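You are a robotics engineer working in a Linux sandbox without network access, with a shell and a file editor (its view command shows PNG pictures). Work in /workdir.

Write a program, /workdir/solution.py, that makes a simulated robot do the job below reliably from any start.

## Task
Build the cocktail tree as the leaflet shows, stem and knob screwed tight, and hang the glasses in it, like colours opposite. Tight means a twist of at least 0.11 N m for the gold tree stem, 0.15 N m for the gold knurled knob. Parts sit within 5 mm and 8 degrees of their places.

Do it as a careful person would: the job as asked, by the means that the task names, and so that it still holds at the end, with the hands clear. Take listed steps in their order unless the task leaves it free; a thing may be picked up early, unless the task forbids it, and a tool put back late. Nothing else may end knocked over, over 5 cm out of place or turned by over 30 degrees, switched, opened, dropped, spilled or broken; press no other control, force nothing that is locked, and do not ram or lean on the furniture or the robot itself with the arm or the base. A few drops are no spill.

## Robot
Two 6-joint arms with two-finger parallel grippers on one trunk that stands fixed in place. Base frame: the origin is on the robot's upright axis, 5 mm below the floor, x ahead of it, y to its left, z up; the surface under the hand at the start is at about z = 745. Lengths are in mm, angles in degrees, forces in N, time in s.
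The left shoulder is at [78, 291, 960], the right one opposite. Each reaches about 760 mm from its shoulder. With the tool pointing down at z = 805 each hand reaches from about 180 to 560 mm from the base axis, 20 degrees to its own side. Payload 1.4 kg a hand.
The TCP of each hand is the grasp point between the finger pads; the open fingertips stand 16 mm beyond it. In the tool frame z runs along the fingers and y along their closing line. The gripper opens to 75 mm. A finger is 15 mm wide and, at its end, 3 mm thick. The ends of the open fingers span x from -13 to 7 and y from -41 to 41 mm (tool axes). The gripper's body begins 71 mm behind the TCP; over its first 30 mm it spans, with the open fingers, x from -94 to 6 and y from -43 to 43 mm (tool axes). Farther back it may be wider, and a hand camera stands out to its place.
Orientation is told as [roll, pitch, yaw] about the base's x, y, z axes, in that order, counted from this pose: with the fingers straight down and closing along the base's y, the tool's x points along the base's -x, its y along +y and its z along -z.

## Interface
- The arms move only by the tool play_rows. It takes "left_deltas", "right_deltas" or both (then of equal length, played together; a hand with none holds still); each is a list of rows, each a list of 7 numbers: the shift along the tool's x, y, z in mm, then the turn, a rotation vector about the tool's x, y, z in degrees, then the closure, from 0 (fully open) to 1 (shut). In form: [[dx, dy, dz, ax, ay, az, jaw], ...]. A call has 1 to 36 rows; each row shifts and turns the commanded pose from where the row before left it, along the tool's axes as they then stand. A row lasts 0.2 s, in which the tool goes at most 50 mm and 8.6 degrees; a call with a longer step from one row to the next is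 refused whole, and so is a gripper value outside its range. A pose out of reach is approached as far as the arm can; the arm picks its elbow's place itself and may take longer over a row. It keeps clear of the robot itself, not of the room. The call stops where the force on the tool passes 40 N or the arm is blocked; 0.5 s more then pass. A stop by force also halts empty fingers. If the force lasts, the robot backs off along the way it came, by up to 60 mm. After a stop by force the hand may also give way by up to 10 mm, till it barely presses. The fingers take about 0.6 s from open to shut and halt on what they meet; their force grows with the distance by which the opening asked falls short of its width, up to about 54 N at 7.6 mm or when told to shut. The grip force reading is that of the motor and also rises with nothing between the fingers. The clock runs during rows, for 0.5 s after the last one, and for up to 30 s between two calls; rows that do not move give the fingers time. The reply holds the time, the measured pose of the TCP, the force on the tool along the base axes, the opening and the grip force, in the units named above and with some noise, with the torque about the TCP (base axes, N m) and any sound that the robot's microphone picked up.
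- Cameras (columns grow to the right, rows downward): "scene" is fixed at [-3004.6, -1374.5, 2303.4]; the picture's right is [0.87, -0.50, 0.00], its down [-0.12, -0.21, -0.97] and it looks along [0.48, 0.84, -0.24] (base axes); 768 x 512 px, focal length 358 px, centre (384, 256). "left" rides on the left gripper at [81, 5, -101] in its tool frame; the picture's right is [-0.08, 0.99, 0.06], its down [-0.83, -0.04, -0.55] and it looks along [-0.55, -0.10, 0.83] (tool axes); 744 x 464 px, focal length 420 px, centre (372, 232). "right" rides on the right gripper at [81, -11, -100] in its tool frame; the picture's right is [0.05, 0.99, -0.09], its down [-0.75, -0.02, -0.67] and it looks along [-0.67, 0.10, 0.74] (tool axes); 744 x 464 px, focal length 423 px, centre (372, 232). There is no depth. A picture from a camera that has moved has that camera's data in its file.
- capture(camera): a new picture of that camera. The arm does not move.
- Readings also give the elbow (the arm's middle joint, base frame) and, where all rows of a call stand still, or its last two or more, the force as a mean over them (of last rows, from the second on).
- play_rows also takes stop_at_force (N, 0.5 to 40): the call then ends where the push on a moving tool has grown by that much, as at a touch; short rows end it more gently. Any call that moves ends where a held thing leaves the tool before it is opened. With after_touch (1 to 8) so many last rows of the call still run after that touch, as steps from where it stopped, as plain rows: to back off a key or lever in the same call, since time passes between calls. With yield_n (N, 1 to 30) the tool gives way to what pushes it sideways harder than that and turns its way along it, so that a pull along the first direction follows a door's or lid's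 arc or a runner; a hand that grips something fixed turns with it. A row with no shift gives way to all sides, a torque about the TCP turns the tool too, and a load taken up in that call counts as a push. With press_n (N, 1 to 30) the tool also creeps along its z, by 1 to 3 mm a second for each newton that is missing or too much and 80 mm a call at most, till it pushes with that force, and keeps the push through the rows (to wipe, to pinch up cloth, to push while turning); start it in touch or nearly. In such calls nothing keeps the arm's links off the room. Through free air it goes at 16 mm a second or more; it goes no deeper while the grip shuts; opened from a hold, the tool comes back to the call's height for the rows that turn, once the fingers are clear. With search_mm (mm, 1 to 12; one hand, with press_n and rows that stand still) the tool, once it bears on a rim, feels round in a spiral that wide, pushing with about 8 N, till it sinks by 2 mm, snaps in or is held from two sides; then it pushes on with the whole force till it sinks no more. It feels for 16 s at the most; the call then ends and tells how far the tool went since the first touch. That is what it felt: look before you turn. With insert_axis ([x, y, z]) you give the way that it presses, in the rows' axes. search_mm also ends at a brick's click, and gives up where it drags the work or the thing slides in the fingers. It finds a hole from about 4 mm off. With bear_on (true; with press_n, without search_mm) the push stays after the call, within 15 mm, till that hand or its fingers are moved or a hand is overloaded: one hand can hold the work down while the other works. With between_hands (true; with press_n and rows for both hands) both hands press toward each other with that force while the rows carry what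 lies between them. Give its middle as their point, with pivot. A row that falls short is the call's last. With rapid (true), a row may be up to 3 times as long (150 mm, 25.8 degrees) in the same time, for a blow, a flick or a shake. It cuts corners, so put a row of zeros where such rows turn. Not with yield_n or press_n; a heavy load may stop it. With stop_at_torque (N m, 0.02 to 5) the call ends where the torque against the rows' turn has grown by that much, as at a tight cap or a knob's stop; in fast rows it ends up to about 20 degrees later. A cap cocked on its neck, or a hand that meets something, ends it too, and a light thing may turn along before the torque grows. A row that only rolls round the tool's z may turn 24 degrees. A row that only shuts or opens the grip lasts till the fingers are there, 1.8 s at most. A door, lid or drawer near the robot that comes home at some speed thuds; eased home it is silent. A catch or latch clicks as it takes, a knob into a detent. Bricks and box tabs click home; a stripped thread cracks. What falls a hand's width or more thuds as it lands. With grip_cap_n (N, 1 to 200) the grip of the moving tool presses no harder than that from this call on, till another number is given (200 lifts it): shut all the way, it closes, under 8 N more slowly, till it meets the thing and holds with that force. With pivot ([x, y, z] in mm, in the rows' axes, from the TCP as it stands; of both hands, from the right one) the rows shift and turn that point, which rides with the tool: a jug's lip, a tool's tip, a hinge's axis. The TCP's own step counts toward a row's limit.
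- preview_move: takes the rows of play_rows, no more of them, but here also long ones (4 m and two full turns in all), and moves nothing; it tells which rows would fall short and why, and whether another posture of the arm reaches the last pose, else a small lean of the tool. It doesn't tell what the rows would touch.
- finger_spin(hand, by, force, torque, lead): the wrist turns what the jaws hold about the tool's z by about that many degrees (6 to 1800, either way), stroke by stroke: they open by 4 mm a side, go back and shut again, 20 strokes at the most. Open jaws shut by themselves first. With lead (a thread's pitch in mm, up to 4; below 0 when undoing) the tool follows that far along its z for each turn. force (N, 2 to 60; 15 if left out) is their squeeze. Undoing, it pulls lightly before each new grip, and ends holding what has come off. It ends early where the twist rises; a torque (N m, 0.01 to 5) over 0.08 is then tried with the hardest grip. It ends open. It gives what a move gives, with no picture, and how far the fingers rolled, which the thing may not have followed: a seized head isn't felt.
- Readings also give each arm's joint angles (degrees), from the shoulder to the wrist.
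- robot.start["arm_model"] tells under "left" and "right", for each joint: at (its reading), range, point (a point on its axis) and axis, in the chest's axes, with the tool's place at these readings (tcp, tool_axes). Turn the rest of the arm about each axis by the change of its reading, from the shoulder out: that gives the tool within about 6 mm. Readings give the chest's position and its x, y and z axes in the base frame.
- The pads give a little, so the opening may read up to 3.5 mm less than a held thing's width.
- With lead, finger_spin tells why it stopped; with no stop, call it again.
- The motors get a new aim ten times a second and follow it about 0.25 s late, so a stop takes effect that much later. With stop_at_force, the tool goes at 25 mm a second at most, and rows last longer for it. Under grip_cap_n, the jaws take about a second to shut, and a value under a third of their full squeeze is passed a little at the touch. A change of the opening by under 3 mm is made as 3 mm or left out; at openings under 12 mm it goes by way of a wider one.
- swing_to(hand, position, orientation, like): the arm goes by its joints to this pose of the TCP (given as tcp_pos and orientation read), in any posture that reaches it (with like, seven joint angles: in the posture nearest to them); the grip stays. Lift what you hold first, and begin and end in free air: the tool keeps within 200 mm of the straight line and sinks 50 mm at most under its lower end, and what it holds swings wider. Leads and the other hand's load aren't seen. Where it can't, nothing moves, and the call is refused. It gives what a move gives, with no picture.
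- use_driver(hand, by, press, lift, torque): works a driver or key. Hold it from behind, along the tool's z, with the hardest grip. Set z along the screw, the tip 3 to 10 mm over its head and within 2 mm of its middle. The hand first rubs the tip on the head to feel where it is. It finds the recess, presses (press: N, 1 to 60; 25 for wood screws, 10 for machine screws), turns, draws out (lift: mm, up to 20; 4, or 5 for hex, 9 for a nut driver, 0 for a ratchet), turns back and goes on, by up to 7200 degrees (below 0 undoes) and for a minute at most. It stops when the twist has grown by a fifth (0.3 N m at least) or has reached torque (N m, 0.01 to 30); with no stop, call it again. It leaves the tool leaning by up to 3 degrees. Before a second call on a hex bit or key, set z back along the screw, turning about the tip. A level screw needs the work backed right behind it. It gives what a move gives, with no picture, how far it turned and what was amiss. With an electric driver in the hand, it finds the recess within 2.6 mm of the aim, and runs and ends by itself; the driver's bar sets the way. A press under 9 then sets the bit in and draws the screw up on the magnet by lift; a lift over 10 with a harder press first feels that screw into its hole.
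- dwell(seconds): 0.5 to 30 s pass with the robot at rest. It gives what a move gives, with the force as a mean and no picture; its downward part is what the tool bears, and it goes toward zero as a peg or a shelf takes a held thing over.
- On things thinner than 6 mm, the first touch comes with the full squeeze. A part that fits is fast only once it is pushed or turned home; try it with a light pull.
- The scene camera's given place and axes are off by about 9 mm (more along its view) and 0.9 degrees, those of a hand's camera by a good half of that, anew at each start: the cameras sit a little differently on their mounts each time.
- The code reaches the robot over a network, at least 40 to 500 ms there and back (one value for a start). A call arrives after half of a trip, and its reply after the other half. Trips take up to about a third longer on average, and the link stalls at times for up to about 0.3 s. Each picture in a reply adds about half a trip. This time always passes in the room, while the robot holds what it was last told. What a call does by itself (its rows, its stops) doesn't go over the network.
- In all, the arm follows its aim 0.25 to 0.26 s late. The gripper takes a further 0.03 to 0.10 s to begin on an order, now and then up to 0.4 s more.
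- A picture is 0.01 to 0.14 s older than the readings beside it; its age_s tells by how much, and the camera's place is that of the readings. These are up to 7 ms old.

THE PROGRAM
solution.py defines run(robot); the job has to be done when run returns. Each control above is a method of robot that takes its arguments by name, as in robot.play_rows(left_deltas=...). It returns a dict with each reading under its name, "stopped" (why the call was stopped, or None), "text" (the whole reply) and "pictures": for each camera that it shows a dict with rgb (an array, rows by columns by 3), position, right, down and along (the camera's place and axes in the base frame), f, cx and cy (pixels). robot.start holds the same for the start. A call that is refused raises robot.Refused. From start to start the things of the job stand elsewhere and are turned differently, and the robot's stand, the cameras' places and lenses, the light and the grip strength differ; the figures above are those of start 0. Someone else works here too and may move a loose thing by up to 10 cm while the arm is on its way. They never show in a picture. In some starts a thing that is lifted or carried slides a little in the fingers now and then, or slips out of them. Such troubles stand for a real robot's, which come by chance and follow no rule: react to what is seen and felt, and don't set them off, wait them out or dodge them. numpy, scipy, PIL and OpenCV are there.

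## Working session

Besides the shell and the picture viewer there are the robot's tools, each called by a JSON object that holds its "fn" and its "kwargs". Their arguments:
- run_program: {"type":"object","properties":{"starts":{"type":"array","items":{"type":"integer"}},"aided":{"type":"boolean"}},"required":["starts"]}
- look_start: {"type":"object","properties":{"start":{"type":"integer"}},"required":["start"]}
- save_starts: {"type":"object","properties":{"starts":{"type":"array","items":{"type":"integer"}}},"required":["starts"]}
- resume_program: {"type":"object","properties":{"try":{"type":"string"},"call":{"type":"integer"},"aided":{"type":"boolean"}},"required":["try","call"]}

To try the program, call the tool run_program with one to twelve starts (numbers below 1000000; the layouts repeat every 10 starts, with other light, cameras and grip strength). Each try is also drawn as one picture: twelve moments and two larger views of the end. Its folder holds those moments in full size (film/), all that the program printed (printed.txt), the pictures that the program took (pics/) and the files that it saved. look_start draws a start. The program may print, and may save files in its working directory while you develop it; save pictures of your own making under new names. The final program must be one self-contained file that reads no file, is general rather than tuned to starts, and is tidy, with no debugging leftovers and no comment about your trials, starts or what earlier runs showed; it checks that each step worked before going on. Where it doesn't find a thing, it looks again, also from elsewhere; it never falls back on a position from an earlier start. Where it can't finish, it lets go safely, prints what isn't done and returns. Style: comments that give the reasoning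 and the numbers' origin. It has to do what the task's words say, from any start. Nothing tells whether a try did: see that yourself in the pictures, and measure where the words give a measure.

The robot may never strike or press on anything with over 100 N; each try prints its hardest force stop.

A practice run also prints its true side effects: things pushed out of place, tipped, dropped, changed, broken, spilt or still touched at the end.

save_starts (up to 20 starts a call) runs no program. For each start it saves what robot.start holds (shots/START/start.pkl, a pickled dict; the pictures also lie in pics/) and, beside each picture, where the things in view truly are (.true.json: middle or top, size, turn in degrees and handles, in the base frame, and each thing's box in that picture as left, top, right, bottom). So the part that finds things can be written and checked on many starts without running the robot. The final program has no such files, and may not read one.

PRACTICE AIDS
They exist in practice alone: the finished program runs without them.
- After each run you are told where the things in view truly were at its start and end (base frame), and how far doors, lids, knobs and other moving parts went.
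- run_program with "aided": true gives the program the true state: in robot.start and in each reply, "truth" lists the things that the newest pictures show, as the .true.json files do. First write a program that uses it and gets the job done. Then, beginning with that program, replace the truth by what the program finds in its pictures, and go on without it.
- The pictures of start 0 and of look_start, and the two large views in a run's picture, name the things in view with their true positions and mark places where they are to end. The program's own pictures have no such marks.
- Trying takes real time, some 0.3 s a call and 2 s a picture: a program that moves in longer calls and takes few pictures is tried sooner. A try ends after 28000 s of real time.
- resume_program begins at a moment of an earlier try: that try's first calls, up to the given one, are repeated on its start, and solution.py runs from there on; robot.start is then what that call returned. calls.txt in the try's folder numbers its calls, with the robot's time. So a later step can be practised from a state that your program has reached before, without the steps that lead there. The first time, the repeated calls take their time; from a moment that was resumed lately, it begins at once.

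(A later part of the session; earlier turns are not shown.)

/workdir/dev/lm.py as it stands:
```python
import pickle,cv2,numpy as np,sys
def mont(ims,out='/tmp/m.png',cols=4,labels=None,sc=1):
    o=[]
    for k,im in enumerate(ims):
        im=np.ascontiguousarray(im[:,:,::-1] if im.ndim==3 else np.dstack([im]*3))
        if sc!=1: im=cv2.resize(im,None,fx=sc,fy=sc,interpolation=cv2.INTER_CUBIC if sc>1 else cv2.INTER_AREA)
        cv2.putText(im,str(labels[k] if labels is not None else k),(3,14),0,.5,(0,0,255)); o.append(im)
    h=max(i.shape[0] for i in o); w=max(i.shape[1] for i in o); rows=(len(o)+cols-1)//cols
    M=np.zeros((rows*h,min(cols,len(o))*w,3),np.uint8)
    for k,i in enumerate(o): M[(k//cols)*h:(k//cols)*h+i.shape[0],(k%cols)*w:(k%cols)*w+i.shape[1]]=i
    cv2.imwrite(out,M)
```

```bash
cd /workdir; cat src/i_handling.py src/j_build.py
```

```text
# ======================================================================================================
# Looking, picking and putting down
# ======================================================================================================

PARKED = np.array([-15, -25, 100, 65, 90, 0.0])  # the hand high over its own side


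class Handler(Rig):
    def park(self, arm):
        if not norm(arm.joints(arm.read) - PARKED) < 8:
            self.travel(arm, PARKED)

    def go(self, arm, T):
        """Travels to the true pose T, with the other arm out of the way."""
        self.park(self.other(arm))
        self.travel(arm, arm.joints_for(T))

    def viewpoint(self, arm, marks, distances, elevations, subjects, shunned):
        """The best (cost, joints) from which the arm's camera sees the marks, away from the shunned eye points."""
        # The clear part of the picture lies between its top edge, 29 degrees from its middle, and the fingertips.
        slant = (angle_between(arm.camera.local[:3, 2], Z) - 29 + 36) / 2
        sight, tools, costs = rot(-slant * Y) @ Z, [], []
        for azimuth, (i, distance), (k, elevation) in itertools.product(
                range(-170, 180, 10), enumerate(distances), enumerate(elevations)):
            R = rot(azimuth * Z) @ rot((elevation + slant - 90) * Y) @ DOWN
            tools.append(pose(R, marks.mean(0) - R @ (distance * sight + arm.camera.local[:3, 3])))
            costs.append(0.7 * (i + k))
        joints, eyes = arm.joints_for(np.array(tools)), carried(np.array(tools), arm.camera.local[None, :3, 3])[:, 0]
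        costs += 2 * reach_cost(joints) + np.nan_to_num(norm((joints - arm.joints(arm.read)) * LEVER, axis=1)) / 900
        for eye in shunned:
            costs += 4 * np.clip(1 - norm(eyes - eye, axis=1) / 150, 0, 1)
        obstacles, best = Obstacles(self.world, arm, other_arm=self.other(arm).held is not None), (np.inf, None)
        screens = [(shape, inv(T)) for shape, T, _ in obstacles.bodies if all(norm(T - t.T) > 0 for t in subjects)]
        for index in np.argsort(costs)[:150]:
            if costs[index] < best[0] and obstacles.of_postures(joints[index][None])[0] > TRAVEL_MARGIN + 2:
                hidden = np.any([shape.entry(apply(T, eyes[index]), apply(T, marks)) < 1 for shape, T in screens], axis=0)
                best = min(best, (costs[index] + 8 * hidden.mean(), joints[index]), key=lambda entry: entry[0])
        return best

    def inspect(self, marks, distances=(260, 330, 420), elevations=(62, 50, 74, 38, 28), subjects=(), shunned=()):
        """Takes a picture of some points with the empty hand that is best placed for it; returns that arm."""
        choices = [(*self.viewpoint(arm, np.atleast_2d(marks), distances, elevations, subjects, shunned), arm)
                   for arm in self.arms if not arm.held]
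        cost, joints, arm = min(choices, key=lambda entry: entry[0])
        if np.isinf(cost):
            return None
        if not self.other(arm).held:
            self.park(self.other(arm))
        arm.jaw = 0.0  # what matters then shows between the fingers
        self.travel(arm, joints)
        self.look(arm)
        return arm

    def look_anew(self, thing, **view):
        self.inspect(apply(thing.T, thing.kind.skin), subjects=[thing], shunned=thing.tried_from[-4:], **view)

    def survey(self, kinds=KINDS, near=None):
        """Looks over the table, from ever new places, until all things of the kinds are found."""
        world = self.world
        places = [(x, side * y) for x, y in ((360, 260), (330, 40), (380, 520), (560, 330), (560, 80), (220, 130),
                                             (560, 600), (720, 180), (720, 450), (230, 420), (330, 720))
                  for side in (1, -1)]
        if near is not None:
            places = [near[:2], near[:2] - [70, 0]] + sorted(places, key=lambda place: norm(place - near[:2]))
        for place in places:
            for _ in range(4):
                unsure = [t for t in world.things if t.kind in world.lacking() and t.kind in kinds and t.parent is
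                          world.table and (not t.confirmed or t.misses) and len(t.tried_from) < len(t.seen_from) + 3]
                if unsure and world.pictures > 5:
                    self.look_anew(min(unsure, key=lambda t: norm(t.middle[:2])))
            if not set(kinds) & set(world.lacking()) and world.pictures > 5:
                return True
            self.inspect(np.array([*place, world.height]), distances=(360, 300, 440))
        return not set(kinds) & set(world.lacking())

    def hover(self, arm, T, up=0.0, back=0.0):
        """T raised or backed off as asked. Where the arm cannot do that, the tool leans outward or goes less far."""
        outward = np.cross(unit((T[:3, 3] - arm.base) * [1, 1, 0]), Z)
        for share, lean in itertools.product((1, 0.8, 0.6, 0.4), (0, 3, 6, 10)):
            there = nudged(backed_off(T, share * back), np.r_[share * up * Z, lean * outward])
            if np.isfinite(reach_cost(arm.joints_for(there))):
                return there
        raise Trouble(f"the {arm.name} arm has no room to approach")

    def approach(self, arm, thing, onward):
        """Sets the open fingers round a thing in the best of the ways with a finite onward cost; returns that way."""
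        grasps = GRASPS[thing.kind]
        for _ in range(3):
            thing.local = squared_up(thing.kind, thing.local)
            costs = grasp_costs(Obstacles(self.world, arm, [thing], False), grasps, thing.T,
                                np.isfinite(onward).any(1)) + onward
            way, symmetry = np.unravel_index(costs.argmin(), costs.shape)
            if np.isinf(costs[way, symmetry]):
                raise Trouble(f"the {thing.kind.name} cannot be taken as planned")
            planned = thing.T @ grasps.tools[way, symmetry]
            arm.jaw = 1 - max(opening_for(grasps.width[way]), 45) / 75
            self.go(arm, self.hover(arm, planned, back=BACK_OFF + 12))
            self.look(arm)  # someone may have moved it meanwhile
            if thing.seen_in != self.world.pictures:
                self.freely(arm, self.line(arm, self.hover(arm, arm.T, up=25, back=40), 25))
                self.look(arm)
            if thing.seen_in != self.world.pictures:
                thing.misses = max(1, thing.misses)
                raise Trouble(f"the {thing.kind.name} is not where it was")
            tool = thing.T @ grasps.tools[way, symmetry]
            if norm(step_between(planned, tool)) < 9:
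                arm.jaw = 1 - opening_for(grasps.width[way]) / 75
                self.move(arm, self.hover(arm, tool, back=22), within=2.5)
                self.move(arm, tool, 8, within=1.3)
                return way
        raise Trouble(f"the {thing.kind.name} does not stay put")

    def pick(self, arm, thing, onward):
        grasps = GRASPS[thing.kind]
        thing.way = self.approach(arm, thing, onward)
        width, local = grasps.width[thing.way], inv(arm.T) @ thing.T
        self.shut(arm, grasps.force)
        if not width - 5 < arm.opening < width + 4:  # the pads give by up to 3.5 mm
            self.withdraw(arm, width)
            raise Trouble(f"the fingers did not close properly on the {thing.kind.name}")
        # The closing fingers centre the thing and turn it square to them; the rest of its pose stays as it was.
        meant = min((inv(tool) for tool in grasps.tools[thing.way]), key=lambda T: norm(step_between(T, local)))
        off = local @ inv(meant)
        local = pose(rot(rotvec(off) * Y), off[:3, 3] * [1, 0, 1]) @ meant
        arm.held = thing
        self.world.attach(thing, arm, local, self.play_in_fingers(local, 1))
        self.move(arm, self.hover(arm, arm.T, up=LIFT), 8)
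        self.check_hold(arm)

    @staticmethod
    def play_in_fingers(local, scale):
        """Covariance of a held thing's pose: it slides and swivels between the pads, but hardly across them."""
        about_pads = step_map(np.eye(3), local[:3, 3] - 5 * Z)
        return scale ** 2 * about_pads @ spread((1.5, 0.6, 1.5), (1.5, 4, 1.5)) @ about_pads.T

    def check_hold(self, arm, watcher=None):
        """Makes sure that the hand still has its load, and sees how it sits."""
        thing = arm.held
        if arm.opening < GRASPS[thing.kind].width[thing.way] / 2 - 2:
            arm.held = None
            self.world.forget(thing)
            self.lost_at = arm.T[:3, 3]
            raise Trouble(f"the {thing.kind.name} slipped out of the fingers")
        self.world.loosen(thing, self.play_in_fingers(thing.local, 0.3))
        self.look(arm)
        if watcher:
            self.look(watcher)

    def tool_for(self, arm, T):
        """The best tool pose that has the load at T, or None."""
        grasps = GRASPS[arm.held.kind].with_actual(arm.held, others=False)
        costs = grasp_costs(Obstacles(self.world, arm, other_arm=False, slack=2), grasps, T)[0]
        return T @ grasps.tools[0, costs.argmin()] if np.isfinite(costs.min()) else None

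    @staticmethod
    def aligned(arm, tool, T):
        """The tool pose near the given one that has the load, as it now sits in the hand, at T."""
        load = tool @ arm.held.local
        if arm.held.kind.shape.is_round:
            T = pose(swing(load[:3, 2], T[:3, 2]) @ load[:3, :3], T[:3, 3])
        else:
            T = min(T @ GRASPS[arm.held.kind].symmetries, key=lambda option: norm(step_between(option, load)[3:]))
        return T @ inv(arm.held.local)

    def withdraw(self, arm, width):
        self.open(arm, opening_for(max(width, arm.opening)))
        self.move(arm, self.hover(arm, arm.T, back=BACK_OFF), 12)

    def put_down(self, arm, stop, tool):
        world, thing = self.world, arm.held
        release, rest = (inv(world.table.T) @ T for T in (stop.release, stop.rest))
        self.go(arm, self.hover(arm, tool, up=LIFT))
        self.check_hold(arm)
        if room_around(world, apply(stop.rest, thing.kind.skin), [thing]).min() < 6:
            raise Trouble(f"the place for the {thing.kind.name} is no longer free")
        tool = self.aligned(arm, tool, world.table.T @ release)
        self.move(arm, shifted(tool, 6 * Z), 10, within=2)
        self.move(arm, shifted(tool, -4 * Z), 3)  # the soft joints take up what is too much
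        arm.held = None
        world.attach(thing, world.table, rest, spread((6, 6, 1), (2, 2, 8)))
        self.withdraw(arm, arm.opening)
        self.look(arm)

    def fetch(self, thing, goals, arms, role):
        """Gets a thing into a hand that can bring it to one of the goals. Returns the arm, the goal and the tool pose."""
        for _ in range(6):
            stops = goals()
            leg = plan_leg(self.world, thing, stops, arms, role)
            if leg is None:
                raise Trouble(f"there is no way to handle the {thing.kind.name}")
            if not leg.arm.held:
                self.pick(leg.arm, thing, leg.onward)
            tool = self.tool_for(leg.arm, leg.stop.release)
            if tool is not None:
                if leg.stop in stops:
                    return leg.arm, leg.stop, tool
                self.put_down(leg.arm, leg.stop, tool)
        raise Trouble(f"the {thing.kind.name} would not come right in the hand")


# ======================================================================================================
# Building the tree
# ======================================================================================================

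CROWN = Shape().add_turned([(130, 160), (130, 240)], GOLD).add_turned([(30, 0), (30, 160)], GOLD)  # a finished tree


class Builder(Handler):
    def __init__(self, robot):
        super().__init__(robot)
        self.tree, self.site, self.screwer, self.lost_at = {}, None, None, None

    @property
    def foot(self):
        return self.world.loose(FOOT)[0]

    # ---- the building site

    def fence_in(self):
        """Everything needed lies in the hull of the parts and the robot; the leaflet stands somewhere behind it."""
        points = [apply(t.T, t.kind.skin) for t in self.world.loose()] + [box((0, 330), (-650, 650), [0])]
        edges = ConvexHull(np.vstack(points)[:, :2]).equations
        self.world.fence = edges[edges[:, 0] > 0.4] - [0, 0, 45]

    def choose_site(self):
        """A hand can point straight down at the knob only about 400 mm from its arm's base: the foot goes there."""
        world, start = self.world, self.foot.T[:3, 3]
        grid = box(range(290, 540, 10), range(-560, 561, 15), [world.height])
        way = grid - start
        cost = norm(way, axis=1) / 60 + np.clip(100 - world.table_margin(grid), 0, None) / 10
        cost[world.table_margin(grid) < 55] = np.inf
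        for thing in world.loose():
            if thing.kind is not FOOT:
                offsets = (apply(thing.T, thing.kind.bulk[::15]) - start) * [1, 1, 0]
                along = np.clip(offsets @ way.T / (norm(way, axis=1) ** 2 + 1), 0, 1)
                gaps = np.where(along > 0, norm(offsets[:, None] - along[..., None] * way, axis=-1), np.inf).min(0) - 90
                # The rest has to stay where it is; parts can be moved aside.
                cost += 100 * (gaps < 8) + (gaps < 30) if thing.kind is REST else 2.0 * (gaps < 15)
        costs = [cost + np.interp(norm((grid - arm.base)[:, :2], axis=1), (280, 350, 390, 420, 470, 480),
                                  (30, 0, 0, 2, 12, 1000)) for arm in self.arms]
        a, index = np.unravel_index(np.argmin(costs), (2, len(grid)))
        self.screwer, self.site = self.arms[a], grid[index]
        world.reserved = [(self.site, 150)] + [(at, 105) for at in np.linspace(start, self.site, 8)]

    def in_the_way(self):
        """A part that lies in the foot's path, or that could not be reached past the growing tree."""
        world, start = self.world, self.foot.T[:3, 3]
        way = (self.site - start) * [1, 1, 0]
        for thing in sorted(world.loose(*KINDS[2:]), key=lambda t: t.middle[0]):
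            offsets = (apply(thing.T, thing.kind.skin) - start) * [1, 1, 0]
            along = np.clip(offsets @ way / (way @ way + 1), 0, 1)
            if norm(way) > 15 and (norm(offsets - np.outer(along, way), axis=1)[along > 0] < 102).any():
                yield thing
            elif norm(way) <= 15 and thing.kind is not STEM and not self.stays_in_reach(thing, thing.T):
                yield thing

    def stays_in_reach(self, thing, T):
        for arm in self.arms:
            obstacles = Obstacles(self.world, arm, self.world.loose(*KINDS[2:]) + [thing], other_arm=False)
            obstacles.bodies.append((CROWN, pose(p=self.site), 12))
            if np.isfinite(grasp_costs(obstacles, GRASPS[thing.kind], squared_up(thing.kind, T))).any():
                return True
        return False

    def set_aside(self, thing):
        def places():
            stops = [s for s in table_stops(self.world, thing) if norm(apply(s.rest, thing.kind.shape.middle) - thing.middle) > 40]
            verdicts = {}
            for stop in stops:
                spot = tuple(apply(stop.rest, thing.kind.shape.middle)[:2].round(-1))
                if spot not in verdicts:
                    verdicts[spot] = self.stays_in_reach(thing, stop.rest)
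                if verdicts[spot]:
                    yield stop

        arm, stop, tool = self.fetch(thing, lambda: list(places()), self.arms, "")
        self.put_down(arm, stop, tool)

    def draw_foot(self):
        """Slides the foot, which is too heavy to lift, to the site by its stud."""
        world, foot, grasps = self.world, self.foot, GRASPS[FOOT]
        best = (np.inf,)
        for arm, share in itertools.product(self.arms, (1, 0.6, 0.3)):
            end = shifted(foot.T, share * (self.site - foot.T[:3, 3]) * [1, 1, 0])
            obstacles = Obstacles(world, arm, [foot], other_arm=False)
            onward = grasp_costs(obstacles, grasps, end) + grasps.cost[:, None] + 20 * (1 - share)
            total = (onward + grasp_costs(obstacles, grasps, foot.T)).min()
            best = min(best, (total, arm, onward, end), key=lambda entry: entry[0])
        if np.isinf(best[0]):
            raise Trouble("the foot's stud is out of reach")
        _, arm, onward, end = best
        self.approach(arm, foot, onward)
        self.shut(arm, grasps.force)
        begin = arm.T
        goal = shifted(begin, end[:3, 3] - foot.T[:3, 3])
        # The joints are so soft that the aim runs some 50 mm ahead before the foot follows.
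        for _ in range(12 + int(norm(step_between(begin, goal)) / 8)):
            left = step_between(arm.T, goal)[:3] * [1, 1, 0]
            if norm(left) < 4 or arm.opening < 3 or norm(step_between(arm.read, arm.aim)[:3]) > 110:
                break
            ahead = arm.T[:3, 3] + unit(left) * min(norm(left), 22)
            self.freely(arm, self.line(arm, pose(begin, [*ahead[:2], begin[2, 3]]), 6))
        self.relax(arm)
        world.shove(foot, step_between(begin, arm.T)[:3] * [1, 1, 0], 3 if arm.opening > 3 else 30)
        self.withdraw(arm, grasps.width[0])
        self.look(arm)

    # ---- fitting parts

    def seat(self, slot):
        """The thing that carries a slot of the tree, and the slot's pose on it."""
        name, k = slot
        if name == "stem":
            return self.foot, pose(p=Z * BOSS_TOP)
        stem = self.tree["stem", 0]
        if name == "hub":  # with a corner toward the arm, no branch points straight at it or away from it
            outward = (stem.T[:3, 3] - self.screwer.base) * [1, 1, 0]
            return stem, pose(frame(Z, stem.T[:3, :3].T @ outward) @ rot(45 * Z), Z * COLLAR_TOP)
        if name == "knob":
            return stem, pose(p=Z * (COLLAR_TOP + HUB_HEIGHT))
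        if name == "branch":
            return self.tree["hub", 0], pose(rot(90 * k * Z)) @ pose(p=(SOCKET_RADIUS, 0, HUB_HEIGHT))
        return self.tree["branch", k], pose(p=RING_MIDDLE - Z * GLASS_SINKS)

    def place_of(self, slot):
        parent, local = self.seat(slot)
        return parent.T @ local

    def height_over(self, thing, slot):
        return (inv(self.place_of(slot)) @ thing.T)[2, 3]

    def steer(self, arm, T, within):
        """Brings the load to T. Small turns are left alone, since each one upsets the position again."""
        for _ in range(9):
            load = arm.held.T
            step = step_between(load, self.aligned(arm, arm.T, T) @ arm.held.local)
            while np.isinf(reach_cost(arm.joints_for(nudged(load, step) @ inv(arm.held.local)))) and norm(step[3:]) < 12:
                step[3:] += np.cross(unit((T[:3, 3] - arm.base) * [1, 1, 0]), Z)  # lean outward to reach it
            step[3:] *= norm(step[3:]) > 1.2
            if norm(step[:2]) < within and abs(step[2]) < 1.5 and not step[3:].any():
                break
            step[:3] *= 0.8 if norm(step[:3]) < 3 else 1
            self.move(arm, nudged(load, step) @ inv(arm.held.local), 6)

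    def insert(self, arm, slot, tool, entry, seated, within):
        """Lowers the load onto its seat. It meets its pin or hole `entry` above that, and can sink to `seated`."""
        thing, (parent, _) = arm.held, self.seat(slot)
        self.go(arm, self.hover(arm, tool, up=entry + 12))
        marks = apply(thing.T, thing.kind.skin[thing.kind.skin[:, 2] < 30])
        marks = np.vstack([marks, apply(self.place_of(slot), circle(len(marks)) * 20)])
        watcher = self.inspect(marks, (200, 240, 290, 350, 430), (20, 27, 35, 45), [thing, parent])
        for attempt in range(8):
            # If the aim was true and it still does not go in, the pictures are a little off: try all round.
            aside = rot(137 * attempt * Z) @ X * 0.4 * attempt * (attempt > 1)
            for _ in range(3):
                self.check_hold(arm, watcher)
                T = shifted(self.place_of(slot), aside + Z * (entry + 3))
                far = norm((T - thing.T)[:2, 3]) > 2 + 2 * within
                self.steer(arm, T, 2 * within if far else within)
                if not far:
                    break
            above = arm.aim
            if self.press_home(arm, slot, entry, seated):
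                return watcher
            self.freely(arm, [nudged(arm.aim, step_between(arm.aim, above) * (k + 1) / 5) for k in range(5)])
        raise Trouble(f"the {thing.kind.name} does not go onto its seat")

    def press_home(self, arm, slot, entry, seated):
        """Aims below the seat; the arm then presses with about 0.4 N for each mm that it cannot go."""
        def sink(by):
            count = int(by / 3) + 1
            self.freely(arm, [shifted(arm.aim, -Z * by * (k + 1) / count) for k in range(count)])
            return self.height_over(arm.held, slot)

        height = sink(self.height_over(arm.held, slot) - max(seated - 6, entry - 12))
        if height > entry - 3.5:
            return False
        for push in range(4):
            if height < seated + 1.2 and (push or entry - seated < 9):
                return True
            if push:  # rocking frees a part that has wedged
                at = inv(arm.T) @ arm.held.T
                self.freely(arm, [arm.aim @ at @ pose(rot(2.5 * axis)) @ inv(at) for axis in circle(4)] + [arm.aim])
            height = sink(7 if push else min(height - seated + 6, 24))
        return height < seated + 2

    def let_go(self, arm, slot, lift=0.0):
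        parent, local = self.seat(slot)
        thing, arm.held = arm.held, None
        self.world.attach(thing, parent, shifted(local, Z * lift), spread(0.5, (1, 1, 3)))
        self.tree[slot] = thing

    def fit(self, slots, thing, entry, within):
        """Puts a hub, branch or glass into the handiest of the slots."""
        arm, stop, tool = self.fetch(thing, lambda: [Stop(self.place_of(s), slot=s) for s in slots], self.arms, "seat")
        watcher = self.insert(arm, stop.slot, tool, entry, 0, within)
        self.let_go(arm, stop.slot)
        self.relax(arm)
        self.withdraw(arm, arm.opening)
        self.look(arm)
        if watcher:
            self.look(watcher)

    # ---- screwing

    def over_axis(self, arm, T, rolls):
        """Tool poses that pinch T's origin from above at the rolls, leaning outward no more than the reach asks."""
        outward = unit((T[:3, 3] - arm.base) * [1, 1, 0])
        leans = np.array([rot(lean * np.cross(outward, Z)) for lean in np.arange(0, 14, 0.5)])
        R = leans @ np.array([rot(roll * Z) @ frame(-Z, -outward) for roll in rolls])[:, None]
        R = swing(Z, self.foot.T[:3, 2]) @ R
        tools = poses(R, T[:3, 3] - R @ SPIN_PINCH)
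        fine = np.isfinite(reach_cost(arm.joints_for(tools)))
        if not fine.any(1).all():
            raise Trouble("the tree is too far away for screwing")
        return tools[np.arange(len(tools)), fine.argmax(1)]

    def roll_of(self, arm):
        inward = unit((arm.base - arm.T[:3, 3]) * [1, 1, 0])
        return np.arctan2(np.cross(inward, arm.T[:3, 0])[2], inward @ arm.T[:3, 0]) / DEG

    def stroke(self, arm, T, to, step, **options):
        roll = self.roll_of(arm)
        rolls = np.linspace(roll, to, 2 + int(abs(to - roll) / step))
        return self.play(arm, list(Posture(arm, arm.joints_for(self.over_axis(arm, T, rolls))).tool), **options)

    def screw(self, slot, thing, entry, thread, lead, grip_height, width):
        arm, _, _ = self.fetch(thing, lambda: [Stop(self.place_of(slot))], [self.screwer], "spin")

        def pinch(lift):
            return self.place_of(slot) @ pose(p=Z * (grip_height + lift))

        tool = self.aligned(arm, self.over_axis(arm, pinch(0), [85])[0], self.place_of(slot))
        watcher = self.insert(arm, slot, tool, entry, thread, 0.8)
        lift = apply(inv(pinch(0)) @ arm.T, SPIN_PINCH)[2]
        self.stroke(arm, pinch(lift - 3), -90, 7)  # the first half turn makes the thread catch
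        self.let_go(arm, slot, thread)
        for stroke in range(1, 20):
            lift = max(0.0, thread - stroke * lead / 2)
            self.open(arm, opening_for(width))
            self.stroke(arm, pinch(lift + 1), 90, 15, rapid=True)
            self.shut(arm, 25)
            if arm.opening < width - 8:
                raise Trouble(f"the {thing.kind.name} fell off")
            if self.stroke(arm, pinch(lift + 1), -90, 7, stop_at_torque=0.25)["stopped"]:
                break
        thing.local = self.seat(slot)[1]
        self.tighten(arm, watcher)
        self.withdraw(arm, width)
        self.look(watcher)

    def tighten(self, arm, watcher):
        pass

    # ---- the job

    def next_step(self):
        """Does whatever is due next. Returns False once nothing is."""
        world, tree = self.world, self.tree
        if set(world.lacking()) - {REST} or self.site is None:
            self.survey(near=self.lost_at)
            self.lost_at = None
        if self.site is None:
            self.fence_in()
            self.choose_site()

        def nearest(*kinds):
            return min(world.loose(*kinds), key=lambda t: t.middle[0])

        if ("stem", 0) not in tree:
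            for thing in self.in_the_way():
                self.set_aside(thing)
                return True
            if norm((self.site - self.foot.T[:3, 3])[:2]) > 15:
                self.draw_foot()
            else:
                world.reserved = [(self.site, 150)]
                self.screw(("stem", 0), nearest(STEM), 11, 5, 1.25, 119, 36)
        elif ("hub", 0) not in tree:
            self.fit([("hub", 0)], nearest(HUB), 35, 1.0)
        elif ("knob", 0) not in tree:
            self.screw(("knob", 0), nearest(KNOB), 9, 4, 1.0, 28, 22.2)
        elif any(("branch", k) not in tree for k in range(4)):
            self.fit([("branch", k) for k in range(4) if ("branch", k) not in tree], nearest(BRANCH), PEG_LENGTH, 0.6)
        elif any(("glass", k) not in tree for k in range(4)):
            thing = nearest(*GLASSES)
            twin = [k for k in range(4) if ("glass", k) in tree and tree["glass", k].kind is thing.kind]
            free = [(twin[0] + 2) % 4] if twin else [k for k in range(4) if not {("glass", k), ("glass", (k + 2) % 4)} & set(tree)]
            self.fit([("glass", k) for k in free], thing, GLASS_SINKS, 1.5)
        else:
            return False
        return True
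```

```bash
cd /workdir; cat dev/har.py solution.py dev/build.py dev/ov.py dev/crop.py
```

```text
"""dev harness"""
import sys,os,pickle,time,traceback,functools,io
os.environ['OPENBLAS_NUM_THREADS']='1'
import sol as S
from sol import *
from dbg import overlay
cv2.setNumThreads(1)
np.set_printoptions(precision=1,suppress=True,linewidth=200)
LOG=None; N=[0]; CLK=[0]; TRUTH=[None]
def log(*a):
    global LOG
    if LOG is None: LOG=open('dev.txt','w')
    print(f'[{N[0]} {CLK[0]:.0f}]',*a,file=LOG,flush=True)
def say(*a): print(f'[{N[0]}]',*a); log('##',*a)
class P(pickle.Pickler):
    def persistent_id(s,o):
        if isinstance(o,S.Kind): return S.KINDS.index(o)
        if isinstance(o,Wrap): return 'robot'
        if isinstance(o,S.Fit): return 'none'
class U(pickle.Unpickler):
    robot=None
    def persistent_load(s,i): return s.robot if i=='robot' else None if i=='none' else S.KINDS[i]
def dump(o,p):
    with open(p,'wb') as f: P(f).dump(o)
def load(p,robot=None):
    u=U(open(p,'rb')); u.robot=robot; return u.load()
def checkpoint(rig,tag=''):
    os.makedirs('ck',exist_ok=True); dump(rig,f'ck/{N[0]}.pkl'); log('CHECKPOINT',tag)
class Wrap:
    def __init__(s,robot): s._r=robot; s.start=robot.start; s.Refused=robot.Refused
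    def __getattr__(s,name):
        def f(**k):
            r=getattr(s._r,name)(**k); N[0]+=1; CLK[0]=r.get('clock',CLK[0]); s.last=r
            if r.get('truth'): TRUTH[0]=r['truth']
            if name!='capture':
                h=k.get('hand') or ('left' if 'left_deltas' in k else 'right'); rows=k.get(h+'_deltas')
                log(name,h[0],*([len(rows),np.sum(rows,0)[:6],round(rows[-1][6],2)] if rows else []),{a:b for a,b in k.items() if 'deltas' not in a and a!='hand'} or '','->',np.array(r[h+'_tcp_pos']),np.array(r[h+'_orientation']),'F',np.array(r[h+'_contact_force']),'w',r[h+'_width'],r[h+'_gripper_force'],'STOP '+r['stopped'] if r['stopped'] else '',*[l for l in r['text'].split('\n') if not l.startswith(('left','right','chest','head','clock','truth'))])
            return r
        return f
_see=S.World.see
def see(s,arm,data):
    os.makedirs('ov',exist_ok=True); n=s.pictures+1
    w,nw=s.white,s.not_white; s.white,s.not_white=w.astype(np.uint8),nw.astype(np.uint8)
    dump((s,arm,{**data,'rgb':cv2.imencode('.png',data['rgb'],[cv2.IMWRITE_PNG_COMPRESSION,1])[1]}),f'ov/{n}.pkl'); s.white,s.not_white=w,nw
    before={t:t.local.copy() for t in s.things}; t0=time.process_time()
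    v=_see(s,arm,data)
    cv2.imwrite(f'ov/{n}.jpg',overlay(S,v)[...,::-1],[cv2.IMWRITE_JPEG_QUALITY,92])
    o=[]
    for t in s.things:
        nm=t.kind.name.replace('branch rest','rest')[:4]
        if t not in before: o.append(f'NEW {nm}{t.middle}')
        elif t is arm.held or norm(step_between(before[t],t.local))>4: o.append(f'{"HELD " if t is arm.held else ""}{nm}{step_between(before[t],t.local)}'+(f' s{t.fit.support:.2f}/{t.fit.share:.2f}' if t.seen_in==n else ' unseen'))
        elif t.misses: o.append(f'{nm} m{t.misses}')
    o+=[f'GONE {t.kind.name}' for t in before if t not in s.things]
    log(f'PIC {n} {arm.name[0]} {time.process_time()-t0:.1f}s',sum(t.seen_in==n for t in s.things),'; '.join(o))
    return v
def hook(): S.World.see=see
def trace(cls,*names):
    for n in names:
        def mk(f,n):
            def g(s,*a,**k):
                log('>>',n,*[x.name if isinstance(x,(Arm,Kind)) else f'{x.kind.name}{x.middle}' if isinstance(x,Thing) else f'stop{x.rest[:3,3]}{x.release[:3,2]}' if isinstance(x,Stop) else x if isinstance(x,np.ndarray) and x.size<4 else '' for x in a]); return f(s,*a,**k)
            return g
        setattr(cls,n,mk(getattr(cls,n),n))
def resume(robot,run,call):
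    N[0]=call; return load(f'/workdir/runs/{run}/ck/{call}.pkl',Wrap(robot))
def tr(name): return [(*[int(x) for x in t['centre']],int(t['yaw']),t['tilt']) for t in TRUTH[0] if name in t['name']]
def extra(r): return [l for l in r['text'].split('\n') if not l.startswith(('left','right','chest','head','clock','truth'))]
def alltrace():
    hook(); trace(Handler,'pick','put_down','look_anew','fetch'); trace(Builder,'draw_foot','set_aside')
    f=Builder.press_home
    def ph(s,arm,slot,*a):
        rel=lambda:np.r_[(inv(s.place_of(slot))@arm.held.T)[:3,3],(inv(s.place_of(slot))@arm.held.T)[:2,2]/DEG]
        b=rel(); r=f(s,arm,slot,*a); log('## press',slot,b,'->',rel(),r); return r
    Builder.press_home=ph
import sys; sys.path.insert(0,'/workdir/dev')
from har import *
alltrace()
def tighten(H,L,W):
    h=L.name; nm='knurled' if ('knob',0) in H.tree else 'tree stem'
    def st(r,cap=False):
        if cap: H.robot.capture(camera=W.name)
        return f"{r[h+'_orientation'][2]}/{r[h+'_ft_torque'][2]}"+(str(extra(r)) if extra(r) else '')+(f" [{[t[2:4] for t in tr(nm)]} {[t[3] for t in tr('foot')]}]" if cap else '')
    def turn(a,**k): return H.play(L,[L.aim@pose(rot(a*Z))],**k)
    H.open(L,L.opening+14); H.stroke(L,L.T@pose(p=SPIN_PINCH),80,15,rapid=True)
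    log('## T',st(H.shut(L,200),1))
    log('## T',*[st(turn(1),i%4==3) for i in range(8)])
    log('## T',st(H.open(L,L.opening+14),1),st(H.shut(L,200),1))
    log('## T',*[st(turn(-1),i%4==3) for i in range(12)])
    log('## T',*[st(turn(2),i%4==3) for i in range(16)]); H.relax(L)
Builder.tighten=tighten
def run(robot):
    H=Builder(Wrap(robot)); w=H.world; bad=0
    for a in H.arms: w.see(a,robot.start['pictures'][a.name])
    while bad<2:
        try:
            checkpoint(H)
            if not H.next_step(): break
        except Trouble as e: say('TROUBLE',e); bad+=1
        except Exception: say(traceback.format_exc()[-600:]); break
    say(list(H.tree))
import glob,sys
src=''.join(open(f).read() for f in sorted(glob.glob('/workdir/src/[a-z]_*.py'))).rstrip()+'\n'
open('/workdir/dev/sol.py','w').write(src)
if len(sys.argv)>1:
    extra='' if sys.argv[1]=='final' else ''.join('\n\n'+open(f).read() for f in sys.argv[1:])
    open('/workdir/solution.py','w').write(src+extra)
import sys,glob,cv2
from lm import mont
r=glob.glob(f'/workdir/runs/{sys.argv[1]}*')[0] if '_' not in sys.argv[1] else '/workdir/runs/'+sys.argv[1]; idx=sys.argv[2:]
n=len(idx); mont([cv2.imread(f'{r}/ov/{i}.jpg')[...,::-1] for i in idx],cols=3 if n>4 else 2,labels=idx,sc=.66 if n>4 else 1)
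import sys,glob
from har import *
from lm import mont
def rundir(a): return glob.glob(f'/workdir/runs/{a}*')[0] if '_' not in a else '/workdir/runs/'+a
def getview(r,i):
    w,arm,d=load(f'{rundir(r)}/ov/{i}.pkl'); d['rgb']=cv2.imdecode(d['rgb'],1); w.white=w.white.astype(float); w.not_white=w.not_white.astype(float); return w,arm,d
if __name__=='__main__':
    # run kind z halfsize scale pics...
    r,name,z,hs,sc=sys.argv[1],sys.argv[2],float(sys.argv[3]),int(sys.argv[4]),float(sys.argv[5]); o=[]
    for i in sys.argv[6:]:
        raw=i.endswith('r'); w,arm,d=getview(r,i.rstrip('r')); v=w.see(arm,d)
        t=[t for t in w.things if t.kind.name==name][0] if name!='held' else [a.held for a in w.arms if a.held][0]
        c=v.picture.project(apply(inv(arm.camera.T)@t.T,[0,0,z]))
        im=cv2.resize(d['rgb'],None,fx=sc,fy=sc,interpolation=2) if raw else overlay(S,v,sc)
        o.append(cv2.getRectSubPix(im,(int(2*hs*sc),)*2,tuple((c*sc).tolist())))
    mont(o,cols=min(4,int(1700/(2*hs*sc))),labels=sys.argv[6:])
```

```bash
cd /workdir; cut -c1-260 runs/017_start6/dev.txt | head -90; ls runs/017_start6 runs/017_start6/film
```

```text
[0 0] PIC 1 l 1.1s 2 NEW purp[488.9  61.7 776.7]; NEW bran[533.  481.3 745.1]
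[0 0] PIC 2 r 1.7s 7 NEW foot[473.2 270.9 761.2]; NEW pink[595.   49.1 777.7]; NEW pink[ 469.8 -125.5  777.7]; NEW purp[ 376.4 -111.5  777.7]; NEW hub[293.6  52.7 753.7]; NEW knob[270.7 148.5 751.8]
[0 0] CHECKPOINT 
[1 6] play_rows r 11 [-111.3 -322.1 -161.3    4.1  -40.8   10.3] 0.0  -> [ 302.2 -364.4 1106.8] [ -0.2 -39.6 -14.7] F [-0.2  1.8 -3.8] w 75.0 0.0 
[2 9] play_rows l 13 [ 5.1 54.5 64.4  3.3 -4.2 79.9] 0.0  -> [342.4 339.5 956.8] [ -0.1  -5.6 -79.7] F [-3.4 -1.3 -2.7] w 75.0 0.1 
[3 9] PIC 3 l 0.8s 5 purp[-8.4  0.3 -0.  -0.  -0.  -0. ] s0.90/0.46; bran[ 2.4 -5.4 -0.  -0.   0.  -1.8] unseen; foot[-11.4  -1.4   0.2   0.    0.1  -0. ] s0.77/0.50; pink[-8.9  1.8 -0.  -0.   0.   0. ] unseen; pink[-4.9  0.8 -0.  -0.   0.   0. ] unseen; purp[
[4 14] play_rows l 15 [   3.6   12.8 -155.   -31.3  -21.8  -91.9] 0.0  -> [ 302.   363.3 1106.1] [  0.1 -39.3  14.4] F [ 0.2 -1.1 -0.4] w 75.0 0.1 
[5 16] play_rows r 9 [ 55.4  76.6 108.4 -18.7  31.1 -41.3] 0.0  -> [ 295.5 -297.   984. ] [ 0.7 -7.8 29. ] F [-3.7 -0.2 -0.7] w 75.0 0.0 
[6 16] PIC 4 r 0.3s 6 pink[ 4.2  1.7  0.  -0.   0.   0. ] s0.76/0.76; purp[ 4.1  0.9  0.   0.  -0.1  0. ] s0.91/0.76
[7 19] play_rows r 8 [-205.5  181.7   28.    -5.2    0.9  -39. ] 0.0  -> [300.8 -29.6 986.4] [ 1.2 -7.6 68.5] F [-2.7 -3.4 -1. ] w 75.0 0.0 
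[8 19] PIC 5 r 0.4s 9 NEW rest[376.8 534.  754.5]
[9 22] play_rows r 7 [ 70.3 -60.2  -7.9  -3.2   0.6 -39.9] 0.0  -> [ 354.7 -107.5  982.3] [ -0.1  -6.4 109.1] F [-3.6 -2.  -3.1] w 75.0 0.0 
[10 22] PIC 6 r 0.9s 10 NEW bran[216.4 492.7 748.2]
[10 22] >> look_anew branch[216.4 492.7 748.2]
[11 28] play_rows r 19 [ 192.  -116.3 -170.8   43.3  -19.   117.2] 0.0  -> [ 302.  -364.3 1108.7] [  0.  -39.7 -14.4] F [1.2 1.2 1. ] w 75.0 0.1 
[12 31] play_rows l 9 [159.1 140.8 185.   -4.1  35.  -14. ] 0.0  -> [188.  469.1 887.6] [-1.4 -5.3 31.4] F [2.3 0.9 0.5] w 75.0 0.1 
[13 31] PIC 7 l 1.3s 5 NEW bran[329.2 594.3 760.8]
[13 31] >> look_anew branch[329.2 594.3 760.8]
[14 34] play_rows l 6 [-139.3   47.4    6.2    0.3    0.2   10.1] 0.0  -> [290.2 575.8 892.5] [-1.  -5.4 21.4] F [-4.8 -4.8 -2.5] w 75.0 0.1 
[15 34] PIC 8 l 0.8s 3 NEW bran[457.3 729.8 750.1]
[15 34] >> look_anew branch[457.3 729.8 750.1]
[16 37] play_rows l 6 [-154.4   37.2   32.7   -3.3  -12.1  -19.2] 0.0  -> [415.2 686.1 886.8] [ -1.5 -17.6  40.7] F [-4.9 -5.9 -1.9] w 75.0 0.0 
[17 37] PIC 9 l 0.1s 1 
[17 37] >> fetch stem[267.2 280.5 764.2]   
[17 37] >> pick left stem[267.2 280.5 764.2] 
[18 42] play_rows l 15 [339.9  81.2  89.3  12.5  36.  -84.9] 0.4  -> [271.9 296.1 814.1] [ -1.7  37.  118. ] F [-2.1  0.   2.4] w 45.0 0.0 
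[19 42] PIC 10 l 0.2s 1 
[20 44] play_rows l 3 [-2.6  8.  30.  -0.7  0.3 -0.5] 0.52  -> [270.4 279.2 789. ] [ -0.6  37.4 118.6] F [-1.5 -1.4  2. ] w 36.0 0.1 
[21 45] play_rows l 1 [ 1.5 -1.7  2.   0.1  0.  -0.1] 0.52  -> [272.  277.8 787.5] [ -0.4  37.4 118.8] F [-1.3  1.2  0.5] w 36.0 0.1 
[22 46] play_rows l 3 [ 0.2  0.3 21.5 -0.1  0.1  0. ] 0.52  -> [281.1 266.  770.6] [ -0.9  37.4 118.5] F [-0.4  1.3  2.6] w 36.0 0.1 
[23 47] play_rows l 1 [-1.1  2.4 -0.9 -0.5  0.1 -0.2] 0.52  -> [277.2 264.7 770.6] [ -0.1  37.6 118.7] F [-2.4 -0.6  1.5] w 36.0 0.1 
[24 48] play_rows l 1 [-0.5 -1.7 -0.4  0.2 -0.1 -0.1] 0.52  -> [277.2 265.7 771. ] [  0.2  37.6 119.1] F [ 0.2 -0.3 -0.1] w 36.0 0.2 
[25 49] play_rows l 1 [-0.  -1.2  0.5  0.3 -0.1  0.3] 0.52  -> [277.7 266.  770.9] [  0.   37.7 118.9] F [-0.8 -1.6  1.1] w 36.0 0.1 
[26 50] play_rows l 2 [0. 0. 0. 0. 0. 0.] 1.0 {'grip_cap_n': 200} -> [278.5 266.2 770.9] [ -0.3  37.7 118.7] F [-0.1  0.5  0.3] w 30.6 59.6 
[27 51] play_rows l 1 [0. 0. 0. 0. 0. 0.] 0.4  -> [278.5 266.  770.9] [ -0.4  37.7 118.6] F [ 0.2 -0.3  0.1] w 44.6 0.0 
[28 53] play_rows l 4 [  0.9  -2.3 -38.    0.5  -0.2   0.1] 0.4  -> [268.6 286.9 801.1] [ -0.6  37.6 119. ] F [ 0.9 -0.4 -1.6] w 44.6 0.0 
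[28 53] ## TROUBLE the fingers did not close properly on the stem
[28 53] CHECKPOINT 
[28 53] >> fetch stem[267.  280.5 762.8]   
[28 53] >> pick left stem[267.  280.5 762.8] 
[29 55] play_rows l 3 [ -0.6  -2.6 -12.8  -0.1  -0.5   0.7] 0.4  -> [268.  294.9 810.7] [ -1.2  37.2 118.3] F [ 0.1 -0.2 -0.6] w 44.6 0.0 
[30 55] PIC 11 l 0.2s 1 stem[-5.8 -3.5 -0.   0.  -0.  -1.9] s0.97/0.65
[31 56] play_rows l 2 [ 0.3  8.3 28.1 -1.3 -0.2  1.2] 0.52  -> [271.1 279.2 789.7] [ -1.7  36.8 116.2] F [ 0.3  2.  -0.8] w 35.6 0.0 
[32 57] play_rows l 1 [ 1.2  3.   2.5 -0.6  0.3 -0.4] 0.52  -> [268.1 273.9 788.8] [ -0.4  36.9 116.8] F [-1.7 -0.9  2.3] w 35.6 0.0 
[33 58] play_rows l 3 [-1.3 -1.  21.7  0.1  0.4  0. ] 0.52  -> [275.5 264.6 770.2] [ -0.8  37.2 116.6] F [-0.3  2.   3.9] w 35.6 0.0 
[34 59] play_rows l 1 [ 0.7  1.3 -0.1 -0.1  0.1 -0.1] 0.52  -> [273.7 264.  769.7] [ -0.5  37.2 116.8] F [ 0.2  1.  -0.8] w 35.6 0.0 
[35 60] play_rows l 1 [ 1.3 -0.6 -0.3  0.   0.1  0. ] 0.52  -> [274.6 262.6 771. ] [ -0.6  37.2 116.7] F [ 0.   1.1 -1.3] w 35.6 0.2 
[36 62] play_rows l 2 [0. 0. 0. 0. 0. 0.] 1.0 {'grip_cap_n': 200} -> [274.7 263.4 771. ] [ -0.7  37.3 116.7] F [-1.1  0.2  0. ] w 30.9 60.4 
[37 63] play_rows l 1 [0. 0. 0. 0. 0. 0.] 0.4  -> [274.2 263.1 771. ] [ -0.3  37.3 116.9] F [-0.3  0.1  0.7] w 44.9 0.1 
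[38 64] play_rows l 4 [  0.8  -2.  -37.8   0.4  -0.2   0. ] 0.4  -> [266.1 282.2 801.3] [ -0.3  37.4 117. ] F [ 0.4 -2.4 -0.2] w 44.9 0.0 
[38 64] ## TROUBLE the fingers did not close properly on the stem
[38 64] ## []
runs/017_start6:
calls.txt
ck
dev.txt
film
film.png
ov
pics
printed.txt
solution.py

runs/017_start6/film:
00_0s.png
01_6s.png
02_14s.png
03_19s.png
04_28s.png
05_34s.png
06_42s.png
07_48s.png
08_53s.png
09_58s.png
10_64s.png
11_64s.png
```

```bash
cd /workdir/dev; export OPENBLAS_NUM_THREADS=1; python3 ov.py 017_start6 3 5 10 11; cat ../runs/017_start6/printed.txt | cut -c1-300 | head -40
```

```text
[28] TROUBLE the fingers did not close properly on the stem
[38] TROUBLE the fingers did not close properly on the stem
[38] []
```

View /tmp/m.png

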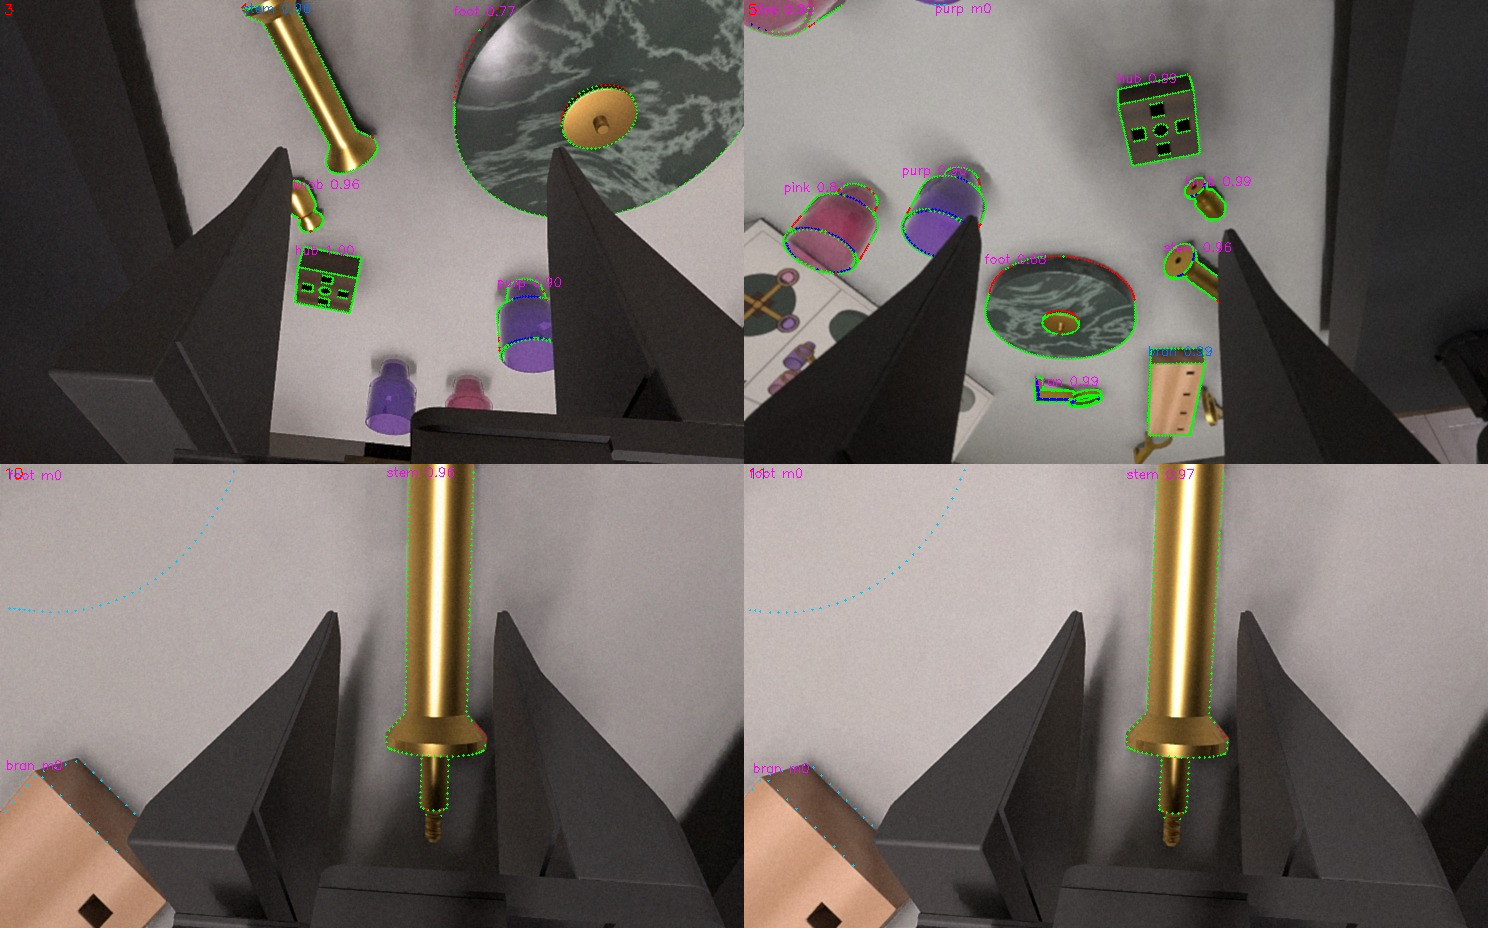

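```bash
cd /workdir; grep -n "draw_foot\|TROUBLE\|## \|CHECK\|>>" runs/017_start34/dev.txt | cut -c1-330 | head -70
```

```text
3:[0 0] CHECKPOINT 
14:[10 27] >> look_anew foot[466.1 163.1 761.3]
18:[13 35] >> look_anew branch[491.7 427.2 757.7]
21:[15 38] >> look_anew branch[452.7 588.9 761.2]
24:[17 42] >> draw_foot
42:[34 67] CHECKPOINT 
43:[34 67] >> draw_foot
59:[49 88] CHECKPOINT 
60:[49 88] >> draw_foot
78:[66 110] CHECKPOINT 
79:[66 110] >> draw_foot
98:[84 134] CHECKPOINT 
99:[84 134] >> draw_foot
120:[104 159] CHECKPOINT 
121:[104 159] >> set_aside knob[468.1  31.4 752.4]
122:[104 159] >> fetch knob[468.1  31.4 752.4]   
123:[104 159] >> pick left knob[468.1  31.4 752.4] 
135:[115 172] >> put_down left stop[228.8  60.5 752.3][0.5 0.9 0. ] 
144:[123 184] CHECKPOINT 
145:[123 184] >> fetch stem[608.1 274.  758.8]   
146:[123 184] >> pick left stem[608.1 274.  758.8] 
156:[132 199] >> put_down left stop[300.  520.  740.5][0. 0. 1.] 
167:[142 215] >> pick left stem[300.3 523.1 818.9] 
187:[161 248] ## press ('stem', 0) [ 0.  -0.1 13.   0.3  0. ] -> [-1.3 -1.8  5.8  0.5  0.4] True
224:[198 358] ## T 61.0/-0.02 [[(853, -140)] [-113]]
233:[208 366] ## T 60.4/0.01 59.3/0.06 58.5/0.02 57.2/0.05 [[(853, -140)] [-113]] 56.2/0.05 55.1/0.03 54.1/0.08 53.4/0.02 [[(853, -140)] [-113]]
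236:[212 370] ## T 53.2/0.03 [[(853, -140)] [-113]] 53.2/0.04 [[(853, -140)] [-113]]
249:[227 382] ## T 53.7/-0.01 54.6/0.0 55.3/-0.06 56.3/-0.02 [[(853, -140)] [-113]] 57.6/-0.02 58.3/-0.06 59.5/-0.07 60.1/0.0 [[(853, -140)] [-113]] 61.2/-0.05 62.3/0.01 63.5/0.02 64.3/-0.09 [[(853, -140)] [-113]]
266:[247 397] ## T 62.9/0.02 60.7/-0.03 59.0/-0.01 56.9/0.06 [[(853, -140)] [-113]] 54.9/0.06 52.9/0.02 51.0/0.04 49.1/0.03 [[(853, -140)] [-113]] 47.3/0.01 45.3/0.0 43.0/0.06 41.0/0.0 [[(853, -140)] [-113]] 39.2/0.06 37.4/0.02 35.2/0.05 33.4/0.03 [[(853, -140)] [-113]]
271:[251 401] CHECKPOINT 
272:[251 401] >> fetch hub[323.5   6.7 757.3]   
273:[251 401] >> pick left hub[323.5   6.7 757.3] 
290:[267 432] ## press ('hub', 0) [-0.5  0.3 38.5  0.8  0.3] -> [ 0.4  0.2 -0.1  1.   0.1] True
296:[272 436] CHECKPOINT 
297:[272 436] >> fetch knob[236.7  79.4 756.3]   
298:[272 436] >> pick left knob[236.7  79.4 756.3] 
308:[281 454] >> put_down left stop[260.   40.  744.5][0. 0. 1.] 
309:[281 454] ## TROUBLE the left arm finds no free way
310:[281 454] CHECKPOINT 
311:[281 454] ## Traceback (most recent call last):
322:[281 454] ## [('stem', 0), ('hub', 0)]
```

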